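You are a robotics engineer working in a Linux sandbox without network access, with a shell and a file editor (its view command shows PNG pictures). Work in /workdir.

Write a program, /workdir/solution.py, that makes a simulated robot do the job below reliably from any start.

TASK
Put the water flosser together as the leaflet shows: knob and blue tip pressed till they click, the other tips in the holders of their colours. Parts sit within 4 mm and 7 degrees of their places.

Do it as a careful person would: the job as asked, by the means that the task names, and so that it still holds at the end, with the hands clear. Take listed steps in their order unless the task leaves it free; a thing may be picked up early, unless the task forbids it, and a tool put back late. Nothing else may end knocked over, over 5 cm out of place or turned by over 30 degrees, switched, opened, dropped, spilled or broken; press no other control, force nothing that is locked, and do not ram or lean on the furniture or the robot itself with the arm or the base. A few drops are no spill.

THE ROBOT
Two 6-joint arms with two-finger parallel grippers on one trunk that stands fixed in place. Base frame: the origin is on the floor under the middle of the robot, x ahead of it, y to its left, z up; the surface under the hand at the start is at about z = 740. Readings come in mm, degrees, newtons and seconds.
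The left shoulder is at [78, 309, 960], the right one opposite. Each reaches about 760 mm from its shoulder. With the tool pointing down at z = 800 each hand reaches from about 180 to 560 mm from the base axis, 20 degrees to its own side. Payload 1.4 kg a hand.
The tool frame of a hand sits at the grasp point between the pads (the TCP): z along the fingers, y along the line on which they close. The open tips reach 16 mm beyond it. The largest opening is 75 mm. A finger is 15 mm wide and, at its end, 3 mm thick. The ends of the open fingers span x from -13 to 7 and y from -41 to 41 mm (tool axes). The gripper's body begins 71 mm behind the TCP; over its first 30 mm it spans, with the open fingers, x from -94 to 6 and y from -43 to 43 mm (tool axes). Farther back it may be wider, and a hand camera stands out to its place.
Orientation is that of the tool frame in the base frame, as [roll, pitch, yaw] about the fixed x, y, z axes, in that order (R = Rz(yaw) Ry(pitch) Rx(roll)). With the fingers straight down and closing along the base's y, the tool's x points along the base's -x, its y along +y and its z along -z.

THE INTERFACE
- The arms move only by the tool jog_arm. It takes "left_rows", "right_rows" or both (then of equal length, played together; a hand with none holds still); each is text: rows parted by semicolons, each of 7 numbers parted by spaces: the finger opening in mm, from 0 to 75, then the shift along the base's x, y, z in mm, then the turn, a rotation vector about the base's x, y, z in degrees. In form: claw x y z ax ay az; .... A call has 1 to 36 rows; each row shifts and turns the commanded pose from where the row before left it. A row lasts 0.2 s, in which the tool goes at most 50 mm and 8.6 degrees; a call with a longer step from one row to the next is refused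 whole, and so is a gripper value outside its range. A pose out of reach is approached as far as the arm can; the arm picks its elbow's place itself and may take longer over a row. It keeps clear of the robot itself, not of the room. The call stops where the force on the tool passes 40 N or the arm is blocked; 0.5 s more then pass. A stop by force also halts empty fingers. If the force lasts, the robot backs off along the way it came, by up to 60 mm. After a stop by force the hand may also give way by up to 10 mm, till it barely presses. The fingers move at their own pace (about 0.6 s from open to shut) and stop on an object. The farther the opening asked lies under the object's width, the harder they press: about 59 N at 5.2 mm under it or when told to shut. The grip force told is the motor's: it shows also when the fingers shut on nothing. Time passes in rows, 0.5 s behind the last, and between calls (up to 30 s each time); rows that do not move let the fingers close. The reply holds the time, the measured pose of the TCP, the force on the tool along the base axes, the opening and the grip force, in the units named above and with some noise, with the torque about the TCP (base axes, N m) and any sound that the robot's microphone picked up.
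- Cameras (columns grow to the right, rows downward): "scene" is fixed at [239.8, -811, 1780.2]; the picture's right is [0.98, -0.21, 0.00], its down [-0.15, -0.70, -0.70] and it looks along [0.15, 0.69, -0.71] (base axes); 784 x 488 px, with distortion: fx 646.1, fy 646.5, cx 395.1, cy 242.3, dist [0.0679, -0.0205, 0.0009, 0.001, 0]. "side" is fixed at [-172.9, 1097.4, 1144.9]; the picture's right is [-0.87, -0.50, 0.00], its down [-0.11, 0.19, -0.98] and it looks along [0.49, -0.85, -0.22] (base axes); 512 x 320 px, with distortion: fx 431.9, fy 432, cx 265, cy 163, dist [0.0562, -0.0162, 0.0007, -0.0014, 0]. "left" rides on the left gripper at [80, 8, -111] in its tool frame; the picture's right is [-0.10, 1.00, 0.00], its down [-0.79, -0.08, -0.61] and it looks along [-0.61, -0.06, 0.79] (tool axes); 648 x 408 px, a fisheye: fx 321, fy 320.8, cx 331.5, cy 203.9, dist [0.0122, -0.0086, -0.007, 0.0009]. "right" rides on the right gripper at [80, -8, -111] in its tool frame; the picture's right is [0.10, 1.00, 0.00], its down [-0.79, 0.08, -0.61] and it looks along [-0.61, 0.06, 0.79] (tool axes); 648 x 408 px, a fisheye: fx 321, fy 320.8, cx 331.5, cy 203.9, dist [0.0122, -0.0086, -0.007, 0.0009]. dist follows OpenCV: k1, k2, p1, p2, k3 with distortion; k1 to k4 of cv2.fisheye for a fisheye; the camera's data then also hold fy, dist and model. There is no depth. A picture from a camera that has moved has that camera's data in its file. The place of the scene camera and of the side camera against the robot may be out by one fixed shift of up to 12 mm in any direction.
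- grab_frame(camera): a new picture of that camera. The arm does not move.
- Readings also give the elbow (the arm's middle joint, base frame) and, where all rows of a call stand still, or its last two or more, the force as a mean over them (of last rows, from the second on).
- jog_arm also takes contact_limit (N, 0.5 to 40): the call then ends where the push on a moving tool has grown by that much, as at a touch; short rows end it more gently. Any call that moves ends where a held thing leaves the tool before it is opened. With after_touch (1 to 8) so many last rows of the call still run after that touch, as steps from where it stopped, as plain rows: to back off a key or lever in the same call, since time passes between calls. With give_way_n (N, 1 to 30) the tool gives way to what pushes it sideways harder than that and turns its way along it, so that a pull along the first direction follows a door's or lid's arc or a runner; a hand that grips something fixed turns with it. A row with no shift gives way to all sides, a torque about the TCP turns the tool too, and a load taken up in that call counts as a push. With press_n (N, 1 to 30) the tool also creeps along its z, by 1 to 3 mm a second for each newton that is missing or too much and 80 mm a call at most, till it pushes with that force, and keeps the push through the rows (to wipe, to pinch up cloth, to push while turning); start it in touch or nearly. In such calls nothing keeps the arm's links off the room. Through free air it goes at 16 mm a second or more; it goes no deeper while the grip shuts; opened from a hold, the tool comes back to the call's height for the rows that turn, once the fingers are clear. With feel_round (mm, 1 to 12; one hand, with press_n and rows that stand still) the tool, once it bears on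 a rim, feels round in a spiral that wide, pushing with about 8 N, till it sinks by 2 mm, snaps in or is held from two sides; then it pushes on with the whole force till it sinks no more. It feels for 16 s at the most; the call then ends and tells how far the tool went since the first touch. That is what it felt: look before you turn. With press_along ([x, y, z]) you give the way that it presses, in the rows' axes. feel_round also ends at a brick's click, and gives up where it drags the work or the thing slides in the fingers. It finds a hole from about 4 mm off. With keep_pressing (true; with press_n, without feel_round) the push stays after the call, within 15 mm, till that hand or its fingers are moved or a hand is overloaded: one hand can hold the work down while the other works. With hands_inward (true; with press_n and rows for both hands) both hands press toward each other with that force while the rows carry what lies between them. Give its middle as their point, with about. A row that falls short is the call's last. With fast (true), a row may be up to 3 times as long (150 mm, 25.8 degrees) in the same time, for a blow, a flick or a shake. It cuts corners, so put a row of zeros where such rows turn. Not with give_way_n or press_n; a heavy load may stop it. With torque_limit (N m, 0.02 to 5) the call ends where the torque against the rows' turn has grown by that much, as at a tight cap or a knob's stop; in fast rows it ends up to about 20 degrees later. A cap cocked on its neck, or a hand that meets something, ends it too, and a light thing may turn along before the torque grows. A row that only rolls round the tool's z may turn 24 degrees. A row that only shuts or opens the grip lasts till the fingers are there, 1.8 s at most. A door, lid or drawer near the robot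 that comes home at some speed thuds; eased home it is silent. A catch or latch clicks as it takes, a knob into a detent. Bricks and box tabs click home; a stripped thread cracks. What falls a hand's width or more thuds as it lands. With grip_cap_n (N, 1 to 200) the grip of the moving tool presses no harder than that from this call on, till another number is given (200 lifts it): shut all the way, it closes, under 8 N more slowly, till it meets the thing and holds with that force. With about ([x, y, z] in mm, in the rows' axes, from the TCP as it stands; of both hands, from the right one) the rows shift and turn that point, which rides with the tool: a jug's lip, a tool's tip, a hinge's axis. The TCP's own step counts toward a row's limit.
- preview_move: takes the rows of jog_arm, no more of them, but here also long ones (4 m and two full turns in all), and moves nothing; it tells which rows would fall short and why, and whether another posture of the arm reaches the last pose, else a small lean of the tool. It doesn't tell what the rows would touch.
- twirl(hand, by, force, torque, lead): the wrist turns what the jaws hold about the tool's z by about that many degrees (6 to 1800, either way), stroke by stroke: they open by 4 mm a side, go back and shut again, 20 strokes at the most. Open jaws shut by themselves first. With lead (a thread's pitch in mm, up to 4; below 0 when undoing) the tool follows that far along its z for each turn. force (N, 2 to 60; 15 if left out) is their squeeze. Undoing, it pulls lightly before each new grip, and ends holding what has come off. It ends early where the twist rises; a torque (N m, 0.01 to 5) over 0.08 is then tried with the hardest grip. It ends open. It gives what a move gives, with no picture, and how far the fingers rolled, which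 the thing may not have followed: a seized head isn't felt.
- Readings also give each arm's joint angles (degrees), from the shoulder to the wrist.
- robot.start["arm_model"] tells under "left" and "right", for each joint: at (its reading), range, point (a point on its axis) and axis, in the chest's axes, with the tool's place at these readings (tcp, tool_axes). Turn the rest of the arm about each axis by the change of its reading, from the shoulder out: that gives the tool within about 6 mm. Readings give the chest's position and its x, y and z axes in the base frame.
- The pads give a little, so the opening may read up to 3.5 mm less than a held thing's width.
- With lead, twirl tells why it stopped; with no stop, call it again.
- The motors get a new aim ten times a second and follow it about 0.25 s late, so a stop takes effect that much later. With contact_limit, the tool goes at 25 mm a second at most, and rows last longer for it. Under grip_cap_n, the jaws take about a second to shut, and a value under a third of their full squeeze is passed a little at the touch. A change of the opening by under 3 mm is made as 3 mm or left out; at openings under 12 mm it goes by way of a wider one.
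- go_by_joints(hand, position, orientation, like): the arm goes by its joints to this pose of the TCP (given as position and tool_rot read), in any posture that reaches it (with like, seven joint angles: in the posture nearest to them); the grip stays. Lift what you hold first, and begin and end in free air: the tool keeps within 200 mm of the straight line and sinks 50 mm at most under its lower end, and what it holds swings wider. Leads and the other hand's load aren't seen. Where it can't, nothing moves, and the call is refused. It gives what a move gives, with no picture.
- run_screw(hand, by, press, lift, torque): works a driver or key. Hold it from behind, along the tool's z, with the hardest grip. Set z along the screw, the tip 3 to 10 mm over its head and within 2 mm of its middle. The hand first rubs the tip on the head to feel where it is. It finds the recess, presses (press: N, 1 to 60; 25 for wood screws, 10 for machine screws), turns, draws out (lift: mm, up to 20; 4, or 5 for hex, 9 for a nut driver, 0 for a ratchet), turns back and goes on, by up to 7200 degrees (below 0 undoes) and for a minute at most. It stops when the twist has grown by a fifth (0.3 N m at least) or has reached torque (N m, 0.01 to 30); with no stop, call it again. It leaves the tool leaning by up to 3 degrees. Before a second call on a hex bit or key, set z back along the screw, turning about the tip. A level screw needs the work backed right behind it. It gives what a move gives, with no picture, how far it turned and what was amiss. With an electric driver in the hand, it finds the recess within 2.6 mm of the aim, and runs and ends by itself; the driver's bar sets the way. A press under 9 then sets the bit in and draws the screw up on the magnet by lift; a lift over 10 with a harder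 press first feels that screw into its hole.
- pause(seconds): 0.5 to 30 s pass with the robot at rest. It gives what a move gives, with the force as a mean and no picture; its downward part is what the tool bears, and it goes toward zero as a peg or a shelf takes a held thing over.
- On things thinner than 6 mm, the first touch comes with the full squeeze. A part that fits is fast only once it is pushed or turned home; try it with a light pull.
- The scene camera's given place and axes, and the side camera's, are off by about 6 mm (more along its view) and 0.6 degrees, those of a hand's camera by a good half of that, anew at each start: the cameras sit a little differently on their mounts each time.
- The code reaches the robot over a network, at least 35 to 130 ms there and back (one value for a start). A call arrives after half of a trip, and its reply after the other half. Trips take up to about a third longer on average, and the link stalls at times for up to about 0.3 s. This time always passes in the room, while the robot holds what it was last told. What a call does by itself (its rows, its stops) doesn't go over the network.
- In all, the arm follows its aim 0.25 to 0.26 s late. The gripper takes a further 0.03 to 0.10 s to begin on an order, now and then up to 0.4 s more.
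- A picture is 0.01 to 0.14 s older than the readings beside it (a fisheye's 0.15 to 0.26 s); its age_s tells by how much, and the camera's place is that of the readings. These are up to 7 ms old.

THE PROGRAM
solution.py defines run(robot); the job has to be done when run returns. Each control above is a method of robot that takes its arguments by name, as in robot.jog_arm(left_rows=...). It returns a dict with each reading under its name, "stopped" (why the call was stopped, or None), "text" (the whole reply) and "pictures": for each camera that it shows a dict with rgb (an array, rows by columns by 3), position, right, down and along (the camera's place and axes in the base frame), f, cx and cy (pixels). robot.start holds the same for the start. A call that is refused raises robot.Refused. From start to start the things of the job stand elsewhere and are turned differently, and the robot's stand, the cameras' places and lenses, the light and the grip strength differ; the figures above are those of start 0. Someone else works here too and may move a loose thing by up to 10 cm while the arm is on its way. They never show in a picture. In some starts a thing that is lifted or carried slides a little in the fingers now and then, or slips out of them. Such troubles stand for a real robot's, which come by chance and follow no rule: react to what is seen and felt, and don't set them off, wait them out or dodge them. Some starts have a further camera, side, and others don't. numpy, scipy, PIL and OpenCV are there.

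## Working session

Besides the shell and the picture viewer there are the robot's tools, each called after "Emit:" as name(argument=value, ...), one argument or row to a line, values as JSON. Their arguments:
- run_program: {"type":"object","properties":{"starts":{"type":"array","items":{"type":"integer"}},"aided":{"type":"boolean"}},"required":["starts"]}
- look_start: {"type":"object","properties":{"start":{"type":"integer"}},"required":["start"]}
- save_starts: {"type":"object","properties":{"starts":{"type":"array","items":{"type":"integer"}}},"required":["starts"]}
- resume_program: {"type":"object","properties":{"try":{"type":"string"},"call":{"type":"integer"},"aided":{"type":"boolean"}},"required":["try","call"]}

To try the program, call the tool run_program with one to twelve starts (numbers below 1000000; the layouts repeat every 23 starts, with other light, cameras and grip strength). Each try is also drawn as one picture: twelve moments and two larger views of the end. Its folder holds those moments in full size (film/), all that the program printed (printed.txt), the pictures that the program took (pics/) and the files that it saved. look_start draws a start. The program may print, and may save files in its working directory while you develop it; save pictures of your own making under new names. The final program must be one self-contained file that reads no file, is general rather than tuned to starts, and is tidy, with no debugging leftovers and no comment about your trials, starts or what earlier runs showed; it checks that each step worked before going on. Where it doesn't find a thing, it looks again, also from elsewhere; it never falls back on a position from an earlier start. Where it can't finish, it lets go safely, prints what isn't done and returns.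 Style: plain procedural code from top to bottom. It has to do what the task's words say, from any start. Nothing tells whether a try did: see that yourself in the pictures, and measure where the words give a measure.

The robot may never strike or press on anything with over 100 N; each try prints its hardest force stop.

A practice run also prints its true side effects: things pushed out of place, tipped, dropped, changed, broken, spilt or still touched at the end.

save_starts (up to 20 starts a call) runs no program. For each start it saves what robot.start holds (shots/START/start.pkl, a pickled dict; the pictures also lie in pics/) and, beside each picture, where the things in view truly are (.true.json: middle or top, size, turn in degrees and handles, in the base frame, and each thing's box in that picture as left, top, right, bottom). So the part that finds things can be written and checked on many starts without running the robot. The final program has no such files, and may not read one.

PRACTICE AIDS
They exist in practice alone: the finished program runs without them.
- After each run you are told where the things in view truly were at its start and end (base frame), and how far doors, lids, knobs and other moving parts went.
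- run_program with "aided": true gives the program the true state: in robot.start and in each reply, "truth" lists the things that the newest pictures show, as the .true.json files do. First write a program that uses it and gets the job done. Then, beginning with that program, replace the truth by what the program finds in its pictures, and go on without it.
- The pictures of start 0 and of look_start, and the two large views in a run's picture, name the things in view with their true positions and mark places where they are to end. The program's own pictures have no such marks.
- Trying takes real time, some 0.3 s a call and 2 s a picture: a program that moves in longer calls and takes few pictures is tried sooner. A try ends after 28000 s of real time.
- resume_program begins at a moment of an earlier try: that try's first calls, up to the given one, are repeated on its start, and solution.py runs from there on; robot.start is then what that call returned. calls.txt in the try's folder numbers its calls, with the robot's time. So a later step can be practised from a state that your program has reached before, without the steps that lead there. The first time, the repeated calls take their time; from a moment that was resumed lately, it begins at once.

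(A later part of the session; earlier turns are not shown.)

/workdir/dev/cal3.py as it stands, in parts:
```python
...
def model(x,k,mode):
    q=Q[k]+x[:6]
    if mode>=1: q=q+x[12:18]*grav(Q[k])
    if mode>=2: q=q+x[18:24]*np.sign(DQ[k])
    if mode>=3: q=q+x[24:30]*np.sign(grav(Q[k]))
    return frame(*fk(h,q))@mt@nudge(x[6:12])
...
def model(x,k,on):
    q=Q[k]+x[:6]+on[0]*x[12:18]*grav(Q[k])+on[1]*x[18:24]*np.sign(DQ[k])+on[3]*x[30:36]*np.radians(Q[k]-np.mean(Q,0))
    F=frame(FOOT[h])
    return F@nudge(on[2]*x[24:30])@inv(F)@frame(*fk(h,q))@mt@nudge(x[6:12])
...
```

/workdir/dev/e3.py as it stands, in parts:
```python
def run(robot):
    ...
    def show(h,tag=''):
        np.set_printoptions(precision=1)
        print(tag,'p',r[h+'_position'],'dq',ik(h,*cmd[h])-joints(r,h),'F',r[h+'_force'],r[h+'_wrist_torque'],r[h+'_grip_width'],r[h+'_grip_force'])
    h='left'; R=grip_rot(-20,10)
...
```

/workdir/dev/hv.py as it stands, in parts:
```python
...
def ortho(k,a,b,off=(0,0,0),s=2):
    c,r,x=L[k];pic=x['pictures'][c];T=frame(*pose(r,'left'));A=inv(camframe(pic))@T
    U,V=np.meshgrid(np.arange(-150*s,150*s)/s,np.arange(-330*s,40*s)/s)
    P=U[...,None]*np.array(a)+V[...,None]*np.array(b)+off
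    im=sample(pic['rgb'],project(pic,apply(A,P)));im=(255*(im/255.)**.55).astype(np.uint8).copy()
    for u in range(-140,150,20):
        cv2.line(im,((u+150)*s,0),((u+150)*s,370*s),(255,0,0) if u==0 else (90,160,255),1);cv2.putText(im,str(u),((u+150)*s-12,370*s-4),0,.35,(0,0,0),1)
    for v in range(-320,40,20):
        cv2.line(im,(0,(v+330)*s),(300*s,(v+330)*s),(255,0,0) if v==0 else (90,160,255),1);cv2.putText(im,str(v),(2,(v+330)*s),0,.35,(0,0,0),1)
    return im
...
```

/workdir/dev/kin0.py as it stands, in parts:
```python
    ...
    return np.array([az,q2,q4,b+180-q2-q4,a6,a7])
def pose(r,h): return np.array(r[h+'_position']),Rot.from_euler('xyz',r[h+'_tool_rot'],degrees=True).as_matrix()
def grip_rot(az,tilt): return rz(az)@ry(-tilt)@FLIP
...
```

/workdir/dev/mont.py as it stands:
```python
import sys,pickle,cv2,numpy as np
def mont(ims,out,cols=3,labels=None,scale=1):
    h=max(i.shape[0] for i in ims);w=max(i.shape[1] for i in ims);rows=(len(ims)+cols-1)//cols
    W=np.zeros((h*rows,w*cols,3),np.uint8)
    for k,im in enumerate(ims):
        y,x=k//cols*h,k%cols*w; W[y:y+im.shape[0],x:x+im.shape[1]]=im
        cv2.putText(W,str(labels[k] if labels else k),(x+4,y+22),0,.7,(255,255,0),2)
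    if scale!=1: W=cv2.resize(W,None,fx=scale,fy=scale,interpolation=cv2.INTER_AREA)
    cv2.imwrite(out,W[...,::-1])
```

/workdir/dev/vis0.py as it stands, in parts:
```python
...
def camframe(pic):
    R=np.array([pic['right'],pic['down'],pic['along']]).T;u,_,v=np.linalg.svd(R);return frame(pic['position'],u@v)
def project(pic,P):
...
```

```bash
mkdir -p /workdir/src; cd /workdir/src; cat > a_core.py <<'E'
"""Put the water flosser together.

The places of the parts and the errors of arms and cameras are held in one Kalman filter, which is fed
by fitting the parts' outlines to pictures. Grips and paths are searched against a collision model.
Lengths are in mm, angles in degrees, poses are 4 x 4 frames.
"""
import itertools

import cv2
import numpy as np
from scipy.spatial.transform import Rotation

RAD = np.pi / 180
TABLE = 740.0
HANDS = ('left', 'right')
TIPS = ('blue', 'green', 'yellow', 'pink')


# ---------------------------------------------------------------- frames

def shift(x=0.0, y=0.0, z=0.0):
    p = np.stack(np.broadcast_arrays(x, y, z), -1)
    T = np.tile(np.eye(4), p.shape[:-1] + (1, 1))
    T[..., :3, 3] = p
    return T


def turn(axis, angle):
    a = np.asarray(angle) * RAD
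    i, j = ((1, 2), (2, 0), (0, 1))['xyz'.index(axis)]
    T = np.tile(np.eye(4), a.shape + (1, 1))
    T[..., i, i] = T[..., j, j] = np.cos(a)
    T[..., j, i], T[..., i, j] = np.sin(a), -np.sin(a)
    return T


def frame(position, axes):
    T = shift(*position)
    T[:3, :3] = Rotation.from_matrix(axes).as_matrix()
    return T


def inv(T):
    return np.linalg.inv(T)


def apply(T, points):
    return points @ np.swapaxes(T[..., :3, :3], -1, -2) + (T[..., None, :3, 3] if T.ndim > 2 else T[:3, 3])


def nudge(twist):
    return frame(twist[:3], Rotation.from_rotvec(twist[3:], degrees=True).as_matrix())


def twist_of(T):
    return np.r_[T[:3, 3], Rotation.from_matrix(T[:3, :3]).as_rotvec(degrees=True)]


def adjoint(T):
    """Carries a small twist in the axes of T over to the axes in which T is given."""
    A = np.zeros((6, 6))
    A[:3, :3] = A[3:, 3:] = T[:3, :3]
    A[:3, 3:] = np.cross(T[:3, 3], T[:3, :3].T).T * RAD
    return A


def length(v):
    return np.linalg.norm(v, axis=-1)


def ramp(x, low, high):
    return np.clip((x - low) / (high - low), 0, 1)


def lean_of(T):
    return np.arccos(np.clip(T[2, 2], -1, 1)) / RAD


def yaw_of(T):
    return np.arctan2(T[1, 0], T[0, 0]) / RAD


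def wrap(angle):
    return (angle + 180) % 360 - 180


# ---------------------------------------------------------------- arms

FOOT = {'left': shift(60, 300, 960), 'right': shift(60, -300, 960)}
SIDE = {'left': 1, 'right': -1}
UPPER_ARM, FOREARM, WRIST = 264.0, 252.2, 74.0
CHAIN = (('z', shift()), ('y', shift(20)), ('y', shift(z=UPPER_ARM)), ('y', shift(z=FOREARM)),
         ('x', shift(z=WRIST)), ('z', shift()))
TOOL = shift(44, 0, 166.3)
JOINT_LOW = np.array([-80, -45, 16, -68, -75, -110])
JOINT_HIGH = np.array([80, 105, 152, 96, 75, 110])


def links(foot, q):
    """The frames of the six joints and of the tool."""
    out = [foot]
    for i, (axis, offset) in enumerate(CHAIN):
        out.append(out[-1] @ offset @ turn(axis, q[..., i]))
    return out[1:] + [out[-1] @ TOOL]


def joints_for(foot, tool):
    """Inverse kinematics; nan where the pose is out of reach."""
    W = inv(foot) @ tool @ inv(TOOL)
    x, y, z = W[..., 0, 3], W[..., 1, 3], W[..., 2, 3]
    swing = np.arctan2(y, x) / RAD
    M = turn('z', -swing) @ W
    pitch = np.arctan2(M[..., 0, 2], M[..., 2, 2]) % (2 * np.pi)
    side = np.arcsin(np.clip(-M[..., 1, 2], -1, 1))
    roll = np.arctan2(M[..., 1, 0], M[..., 1, 1])
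    u, v = np.hypot(x, y) - 20 - WRIST * np.sin(pitch), z - WRIST * np.cos(pitch)
    with np.errstate(invalid='ignore'):
        elbow = np.arccos((u * u + v * v - UPPER_ARM ** 2 - FOREARM ** 2) / (2 * UPPER_ARM * FOREARM))
    shoulder = np.arctan2(u, v) - np.arctan2(FOREARM * np.sin(elbow), UPPER_ARM + FOREARM * np.cos(elbow))
    return np.stack([swing * RAD, shoulder, elbow, pitch - shoulder - elbow, side, roll], -1) / RAD


def joint_twists(frames):
    """Twist in the base frame for one degree of each joint, as columns."""
    return np.array([adjoint(T)[:, 3 + 'xyz'.index(axis)] for T, (axis, _) in zip(frames, CHAIN)]).T


def weight_moments(q):
    """Shape of the weight's moment on each joint."""
    upper, fore, wrist = np.sin(np.cumsum(q[..., 1:4], -1) * RAD).T
    side = np.sin(q[..., 4] * RAD) * np.cos(q[..., 1:4].sum(-1) * RAD).T
    return np.array([0 * side, .58 * upper + .33 * fore + .13 * wrist, .33 * fore + .13 * wrist,
                     .13 * wrist, -.06 * side, 0 * side]).T


# ---------------------------------------------------------------- things

def disc(colour, z0, z1, radius, bore=0.0, x=0.0, y=0.0):
    return dict(colour=colour, middle=np.array([x, y, (z0 + z1) / 2]),
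                half=np.array([radius, radius, (z1 - z0) / 2]), round=True, bore=bore)


def brick(colour, z0, z1, wide, deep, fillet=0.01, x=0.0, y=0.0):
    return dict(colour=colour, middle=np.array([x, y, (z0 + z1) / 2]),
                half=np.array([wide, deep, z1 - z0]) / 2, round=False, fillet=fillet)


HOLDERS = {'green': (0, -38), 'yellow': (-36, -38), 'pink': (-72, -38)}
SEAT, CUP, SHAFT = (52, 22), (-52, 22), (55, -38)
BLOCK_HOLES = [shift(x, 0, 6.3) for x in (-67.5, -22.5, 22.5, 67.5)]
LEAFLET_LEAN = turn('x', -27)

# Solids of each thing in its own frame. Those without a colour only take up room.
SOLIDS = {
    'base': [*[disc(colour, 44, 59.1, 8.3, 0, *xy) for colour, xy in HOLDERS.items()],
             brick('white', 0, 44, 190, 125, 8), disc('teal', 44, 56, 33.4, 29.8, *SEAT),
             disc('teal', 44, 68, 19.9, 15.8, *CUP), disc('steel', 44, 53.3, 2.9, 0, *SHAFT)],
    'block': [brick('wood', 0, 20, 190, 50)],
    'leaflet': [brick('white', 0, 297, 420, 2), brick(None, 0, 260, 420, 120, y=60)],
    'tank': [disc('teal', 3.1, 104.4, 27.7), disc(None, 0, 105, 29)],
    'wand': [disc('teal', 105.4, 119, 11.8), disc('white', 0, 104, 15)],
    'lid': [disc('teal', 11.4, 24.5, 7.6), disc('white', 9.4, 10.4, 28.7), disc(None, 0, 11, 29)],
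    'knob': [disc('teal', .3, 15.3, 13.1)],
    **{tip: [disc(tip, 14.4, 30, 7.1), disc(tip, 30, 75, 2.25), disc(None, 0, 75, 3.5), disc(None, 78, 91, 12)]
       for tip in TIPS},
}
THINGS = tuple(SOLIDS)


# ---------------------------------------------------------------- the filter

NODES = THINGS + ('scene', 'left foot', 'right foot', 'left camera', 'right camera')
ARM_TERMS = tuple(f'{hand} {term}' for hand in HANDS for term in ('offset', 'sag', 'wobble'))
SLOT = {name: slice(6 * i, 6 * i + 6) for i, name in enumerate(NODES + ARM_TERMS)}
WOBBLE = np.array([.15, .15, .15, .25, .25, .25])

cov = np.zeros((6 * len(SLOT), 6 * len(SLOT)))
parent = {}     # node -> the node that carries it, None for the room
rest = {}       # node -> its frame in that of its parent
error = {term: np.zeros(6) for term in ARM_TERMS}
read = {}       # hand -> joint angles as read
opening = {}    # hand -> width between the fingers


def bend(hand, q):
    """True joint angles less those read."""
    return error[hand + ' offset'] + error[hand + ' wobble'] + error[hand + ' sag'] * weight_moments(q)


def true_links(hand, q=None):
    q = read[hand] if q is None else q
    return links(rest[hand + ' foot'], q + bend(hand, q))


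def joints_to(hand, tool):
    """The readings at which the tool truly has this pose."""
    q = joints_for(rest[hand + ' foot'], tool)
    return q - bend(hand, q)


def pose(node):
    if node is None:
        return np.eye(4)
    return true_links(node)[-1] if node in HANDS else pose(parent[node]) @ rest[node]


def sensitivity(node):
    """Twist of the node in the base frame for a unit of each state."""
    if node is None:
        return np.zeros((6, len(cov)))
    if node in HANDS:
        J, twists = sensitivity(node + ' foot'), joint_twists(true_links(node))
        J[:, SLOT[node + ' offset']] = J[:, SLOT[node + ' wobble']] = twists
        J[:, SLOT[node + ' sag']] = twists * weight_moments(read[node])
        return J
    J = sensitivity(parent[node])
    J[:, SLOT[node]] = adjoint(pose(node))
    return J


def relative(node, other):
    """Twist of the node against the other, in the node's own axes, for a unit of each state."""
    return adjoint(inv(pose(node))) @ (sensitivity(node) - sensitivity(other))


def absorb(H, prior, twist, posterior):
    """Takes in that the twist H x, of the prior covariance, was found to have this mean and covariance."""
    gain = cov @ H.T @ np.linalg.inv(prior)
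    step = gain @ twist
    cov[:] -= gain @ (prior - posterior) @ gain.T
    cov[:] = (cov + cov.T) / 2
    for node in rest:
        rest[node] = rest[node] @ nudge(step[SLOT[node]])
    for term in error:
        error[term] += step[SLOT[term]]


def loosen(node, sigma, axes=None):
    """Adds doubt about the node's pose, along and about the given axes (else the room's, at the node)."""
    T = pose(node)
    A = adjoint(inv(T) @ (shift(*T[:3, 3]) if axes is None else axes)) * sigma
    cov[SLOT[node], SLOT[node]] += A @ A.T


def forget(node):
    cov[SLOT[node], :] = cov[:, SLOT[node]] = 0
    rest.pop(node, None)


def settle(node, carrier, local, sigma):
    """Starts the node afresh at this frame of its carrier."""
    forget(node)
    parent[node], rest[node] = carrier, local
    loosen(node, sigma)


def hand_over(node, carrier):
    """From now on the node rides with another carrier."""
    H, slot = relative(node, carrier), SLOT[node]
    rest[node], parent[node] = inv(pose(carrier)) @ pose(node), carrier
    cov[slot, :] = H @ cov
    cov[:, slot] = cov @ H.T


def note_joints(hand, q):
    """Takes new joint readings; the arm's unexplained error wanders as it moves."""
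    travel = np.abs(q - read.get(hand, q))
    keep = np.exp(-travel.max() / 40) * np.where(travel > .08, .97, 1)
    slot = SLOT[hand + ' wobble']
    error[hand + ' wobble'] *= keep
    cov[slot, :] *= keep[:, None]
    cov[:, slot] *= keep
    cov[slot, slot] += np.diag(WOBBLE ** 2 * (1 - keep ** 2))
    read[hand] = q


def tool_as_read(reply, hand):
    axes = Rotation.from_euler('xyz', reply[hand + '_tool_rot'], degrees=True).as_matrix()
    return frame(reply[hand + '_position'], axes)


def camera_as_read(picture):
    return frame(picture['position'], np.array([picture['right'], picture['down'], picture['along']]).T)


mount = {}      # hand -> its camera's frame in the tool's, as given


def start_filter(start):
    settle('scene', None, camera_as_read(start['pictures']['scene']), [8, 8, 8, .6, .6, .6])
    for hand in HANDS:
        tool = tool_as_read(start, hand)
        for term, sigma in (('offset', [.7, .9, .9, 2, 1.5, 2]), ('sag', [0, .7, 1, 2, 2, 0]), ('wobble', WOBBLE)):
            slot = SLOT[f'{hand} {term}']
            cov[slot, slot] = np.diag(np.square(sigma))
        note_joints(hand, joints_for(FOOT[hand], tool))
        opening[hand] = start[hand + '_grip_width']
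        mount[hand] = inv(tool) @ camera_as_read(start['pictures'][hand])
        settle(hand + ' foot', None, FOOT[hand], [6, 6, 6, .7, .7, .7])
        settle(hand + ' camera', hand, mount[hand], [3, 3, 3.5, .4, .4, .4])


# ---------------------------------------------------------------- the robot's body, as balls

def ball_grid(xs, ys, zs, radius):
    return np.array([[x, y, z, radius] for x in xs for y in ys for z in zs], float)


def finger_balls():
    """One finger, its pad at y = 0."""
    balls = []
    for z in (14.3, 10.5, 6, 0, -7, -16, -27, -39, -51):
        radius = np.interp(z, [-50, 14.3], [14, 1.7])
        far = np.interp(z, [-47, -38, -22, 0, 16], [-94, -60, -40, -20, -7]) + radius
        balls += [[x, radius, z, radius] for x in np.linspace(6 - radius, far, int((6 - far) / (radius + 3)) + 1)]
    return np.array(balls)


FINGER = finger_balls()
PALM = np.vstack([ball_grid(np.linspace(-83, -5, 6), np.linspace(-32, 32, 5), [-70], 12.5),
                  ball_grid([-44], [0], [-105, -130, -155, -180], 32), ball_grid([-44], [0], [-205, -240], 42),
                  ball_grid([-83], [0], [-95], 16), ball_grid([0, 20, 40, 60], [0], [-122], 12),
                  ball_grid([88], [-6, 6], [-120], 22)])
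ARM_BALLS = {1: ball_grid([0], [0], np.linspace(0, UPPER_ARM, 6), 50),
             2: ball_grid([-20], [0], np.linspace(0, FOREARM, 7), 48),
             3: ball_grid([-45, -80], [0], [WRIST], 40)}


def hand_balls(width):
    finger = FINGER + [0, width / 2, 0, 0]
    return np.vstack([finger, finger * [1, -1, 1, 1], PALM])


def placed(T, balls):
    centres = apply(T, balls[:, :3])
    return np.concatenate([centres, np.broadcast_to(balls[:, 3:], centres.shape[:-1] + (1,))], -1)


def body_balls(frames, width):
    return np.concatenate([placed(frames[-1], hand_balls(width))]
                          + [placed(frames[i], balls) for i, balls in ARM_BALLS.items()], -2)
E
cat > /tmp/t.py <<'E'
exec(open('/workdir/src/a_core.py').read())
import pickle
np.set_printoptions(precision=2,suppress=True)
d=pickle.load(open('/workdir/shots/0/start.pkl','rb'))
start_filter(d)
for h in HANDS: print(read[h],d[h+'_joint angles'],pose(h)[:3,3],d[h+'_position'],mount[h][:3,3])
print(len(FINGER),len(PALM))
L=pickle.load(open('/workdir/runs/008_start10/log.pkl','rb'))
print(len(L),[ (type(e), len(e)) for e in L][:2])
E
python /tmp/t.py; cat /workdir/dev/e4.py /workdir/dev/hv.py
```

```text
[26.81 14.87 75.81 89.41  0.4  25.91] [-26.8, 14.9, 0.0, 89.5, 75.6, 89.6, -25.9] [319.6 451.4 971.8] [319.6, 451.4, 971.8] [  80.57    8.5  -110.6 ]
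[-9.87  7.66 85.1  88.31  0.28 -9.27] [-9.9, 7.7, 0.0, 98.8, 74.5, 90.3, -9.3] [ 314.  -352.2  970.1] [314.0, -352.2, 970.1] [  80.84   -8.22 -109.85]
34 43
16 [(<class 'tuple'>, 3), (<class 'tuple'>, 3)]
LOG=[]
def run(robot):
    r=robot.start
    cmd={h:pose(r,h) for h in ('left','right')}
    def go(h,p,R,claw=75,**k):
        nonlocal r
        p=np.array(p,float)
        if ik(h,p+[8,0,0],R) is None: print('unreach',p); return False
        rows=rows_for(h,*cmd[h],p,R,claw,**k)
        for i in range(0,len(rows),36): r=robot.jog_arm(**{h+'_rows':txt(rows[i:i+36])})
        cmd[h]=(p,R)
        if r['stopped']: print(r['stopped'])
        print(h,joints(r,h),pose(r,h)[0]-p)
        return True
    def shot(*cs):
        r2=robot.pause(seconds=0.5)
        for c in cs: LOG.append((c,r2,robot.grab_frame(camera=c)))
    go('right',[400,-250,1000],grip_rot(20,30))
    go('right',[420,-140,1030],grip_rot(85,68))
    for az,t,w,p in ((0,0,75,[376,130,905]),(-90,0,75,[420,174,905]),(-90,0,20,[420,174,905]),(65,0,75,[401,90,905]),(-45,0,20,[389,161,905]),(0,0,20,[376,130,905]),(-25,40,20,[500,90,950])):
        go('left',p,grip_rot(az,t),w); shot('right','scene')
    go('left',[300,350,970],grip_rot(0,0))
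    go('right',[400,-250,1000],grip_rot(20,30))
    go('right',[330,-200,930],grip_rot(60,0)); shot('right')
    go('right',[330,-200,930],grip_rot(110,0)); shot('right')
    pickle.dump(LOG,open('log.pkl','wb'))
from vis0 import *
from mont import mont
L=pickle.load(open('../runs/008_start10/log.pkl','rb'))
def ortho(k,a,b,off=(0,0,0),s=2):
    c,r,x=L[k];pic=x['pictures'][c];T=frame(*pose(r,'left'));A=inv(camframe(pic))@T
    U,V=np.meshgrid(np.arange(-150*s,150*s)/s,np.arange(-330*s,40*s)/s)
    P=U[...,None]*np.array(a)+V[...,None]*np.array(b)+off
    im=sample(pic['rgb'],project(pic,apply(A,P)));im=(255*(im/255.)**.55).astype(np.uint8).copy()
    for u in range(-140,150,20):
        cv2.line(im,((u+150)*s,0),((u+150)*s,370*s),(255,0,0) if u==0 else (90,160,255),1);cv2.putText(im,str(u),((u+150)*s-12,370*s-4),0,.35,(0,0,0),1)
    for v in range(-320,40,20):
        cv2.line(im,(0,(v+330)*s),(300*s,(v+330)*s),(255,0,0) if v==0 else (90,160,255),1);cv2.putText(im,str(v),(2,(v+330)*s),0,.35,(0,0,0),1)
    return im
if __name__=='__main__':
    mont([ortho(0,(1,0,0),(0,0,1)),ortho(10,(1,0,0),(0,0,1)),ortho(12,(1,0,0),(0,0,1)),ortho(2,(0,1,0),(0,0,1),(-44,0,0)),ortho(4,(0,1,0),(0,0,1),(-44,0,0)),ortho(6,(0,1,0),(0,0,1),(-44,0,0))],'/tmp/a.png')
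    mont([L[k][2]['pictures']['right']['rgb'][::-1,::-1] for k in (0,2,6,12,14,15)],'/tmp/b.png')
```

```bash
cat > /tmp/t.py <<'E'
exec(open('/workdir/src/a_core.py').read())
import pickle
np.set_printoptions(precision=2,suppress=True)
for s in range(0,23,3):
    d=pickle.load(open(f'/workdir/shots/{s}/start.pkl','rb'))
    print(s,*[twist_of(inv(tool_as_read(d,h))@camera_as_read(d['pictures'][h])) for h in HANDS], d['pictures']['left']['f'])
L=pickle.load(open('/workdir/runs/006_start0/log.pkl','rb'))
for c,r,x,_ in L[20:35]: print(c,twist_of(inv(tool_as_read(r,c))@camera_as_read(x['pictures'][c])))
E
python /tmp/t.py
cat > /tmp/v.py <<'E'
import sys; sys.path.insert(0,'/workdir/dev')
from mont import *
L=pickle.load(open('/workdir/runs/006_start0/log.pkl','rb'))
ims=[]
for i in (21,28,31,32,33,34):
    c,r,x,_=L[i]; im=x['pictures'][c]['rgb'][::-1,::-1][90:290,170:470]; im=(255*(im/255.)**.5).astype(np.uint8)
    ims.append(cv2.resize(im,None,fx=2.2,fy=2.2,interpolation=cv2.INTER_CUBIC))
mont(ims,'/tmp/a.png',cols=3)
E
python /tmp/v.py
```

```text
0 [  80.57    8.5  -110.6   -28.48  -31.48   91.72] [  80.84   -8.22 -109.85  -30.66  -27.81   81.09] 321.0
3 [  79.45    7.7  -110.71  -28.41  -31.33   91.73] [  80.15   -7.34 -109.84  -30.53  -27.78   81.04] 321.0
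6 [  79.9     7.61 -110.5   -28.5   -31.35   91.76] [  79.83   -7.38 -110.14  -30.6   -27.66   81.13] 321.0
9 [  80.87    7.59 -110.72  -28.48  -31.45   91.76] [  80.35   -8.4  -109.83  -30.59  -27.71   81.1 ] 321.0
12 [  81.11    8.21 -110.57  -28.36  -31.37   91.79] [  80.93   -8.31 -110.04  -30.53  -27.74   81.14] 321.0
15 [  80.57    7.36 -110.82  -28.32  -31.39   91.82] [  79.81   -8.37 -110.25  -30.47  -27.71   81.12] 321.0
18 [  79.67    7.69 -110.76  -28.35  -31.47   91.82] [  79.65   -7.21 -109.85  -30.44  -27.8    81.17] 321.0
21 [  80.51    8.3  -110.6   -28.48  -31.35   91.85] [  80.72   -8.02 -109.97  -30.66  -27.7    81.13] 321.0
left [  81.08    8.32 -111.51  -28.47  -31.45   91.79]
left [  81.25    8.17 -111.02  -28.5   -31.41   91.77]
left [  81.01    8.13 -111.02  -28.49  -31.41   91.8 ]
left [  81.07    8.3  -111.3   -28.55  -31.47   91.77]
left [  81.18    8.25 -110.44  -28.51  -31.49   91.77]
left [  81.41    8.12 -110.7   -28.56  -31.45   91.74]
left [  80.95    8.5  -111.15  -28.45  -31.44   91.75]
right [  81.02   -7.83 -109.88  -30.65  -27.83   81.1 ]
right [  81.31   -8.01 -109.65  -30.64  -27.82   81.08]
right [  81.42   -7.97 -110.29  -30.66  -27.81   81.07]
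right [  82.12   -7.97 -110.48  -30.61  -27.84   81.06]
right [  81.19   -7.9  -109.89  -30.56  -27.8    81.07]
right [  81.3    -7.91 -109.81  -30.6   -27.89   81.11]
right [  81.39   -7.91 -110.09  -30.61  -27.79   81.12]
right [  81.38   -7.98 -110.26  -30.59  -27.75   81.08]
```

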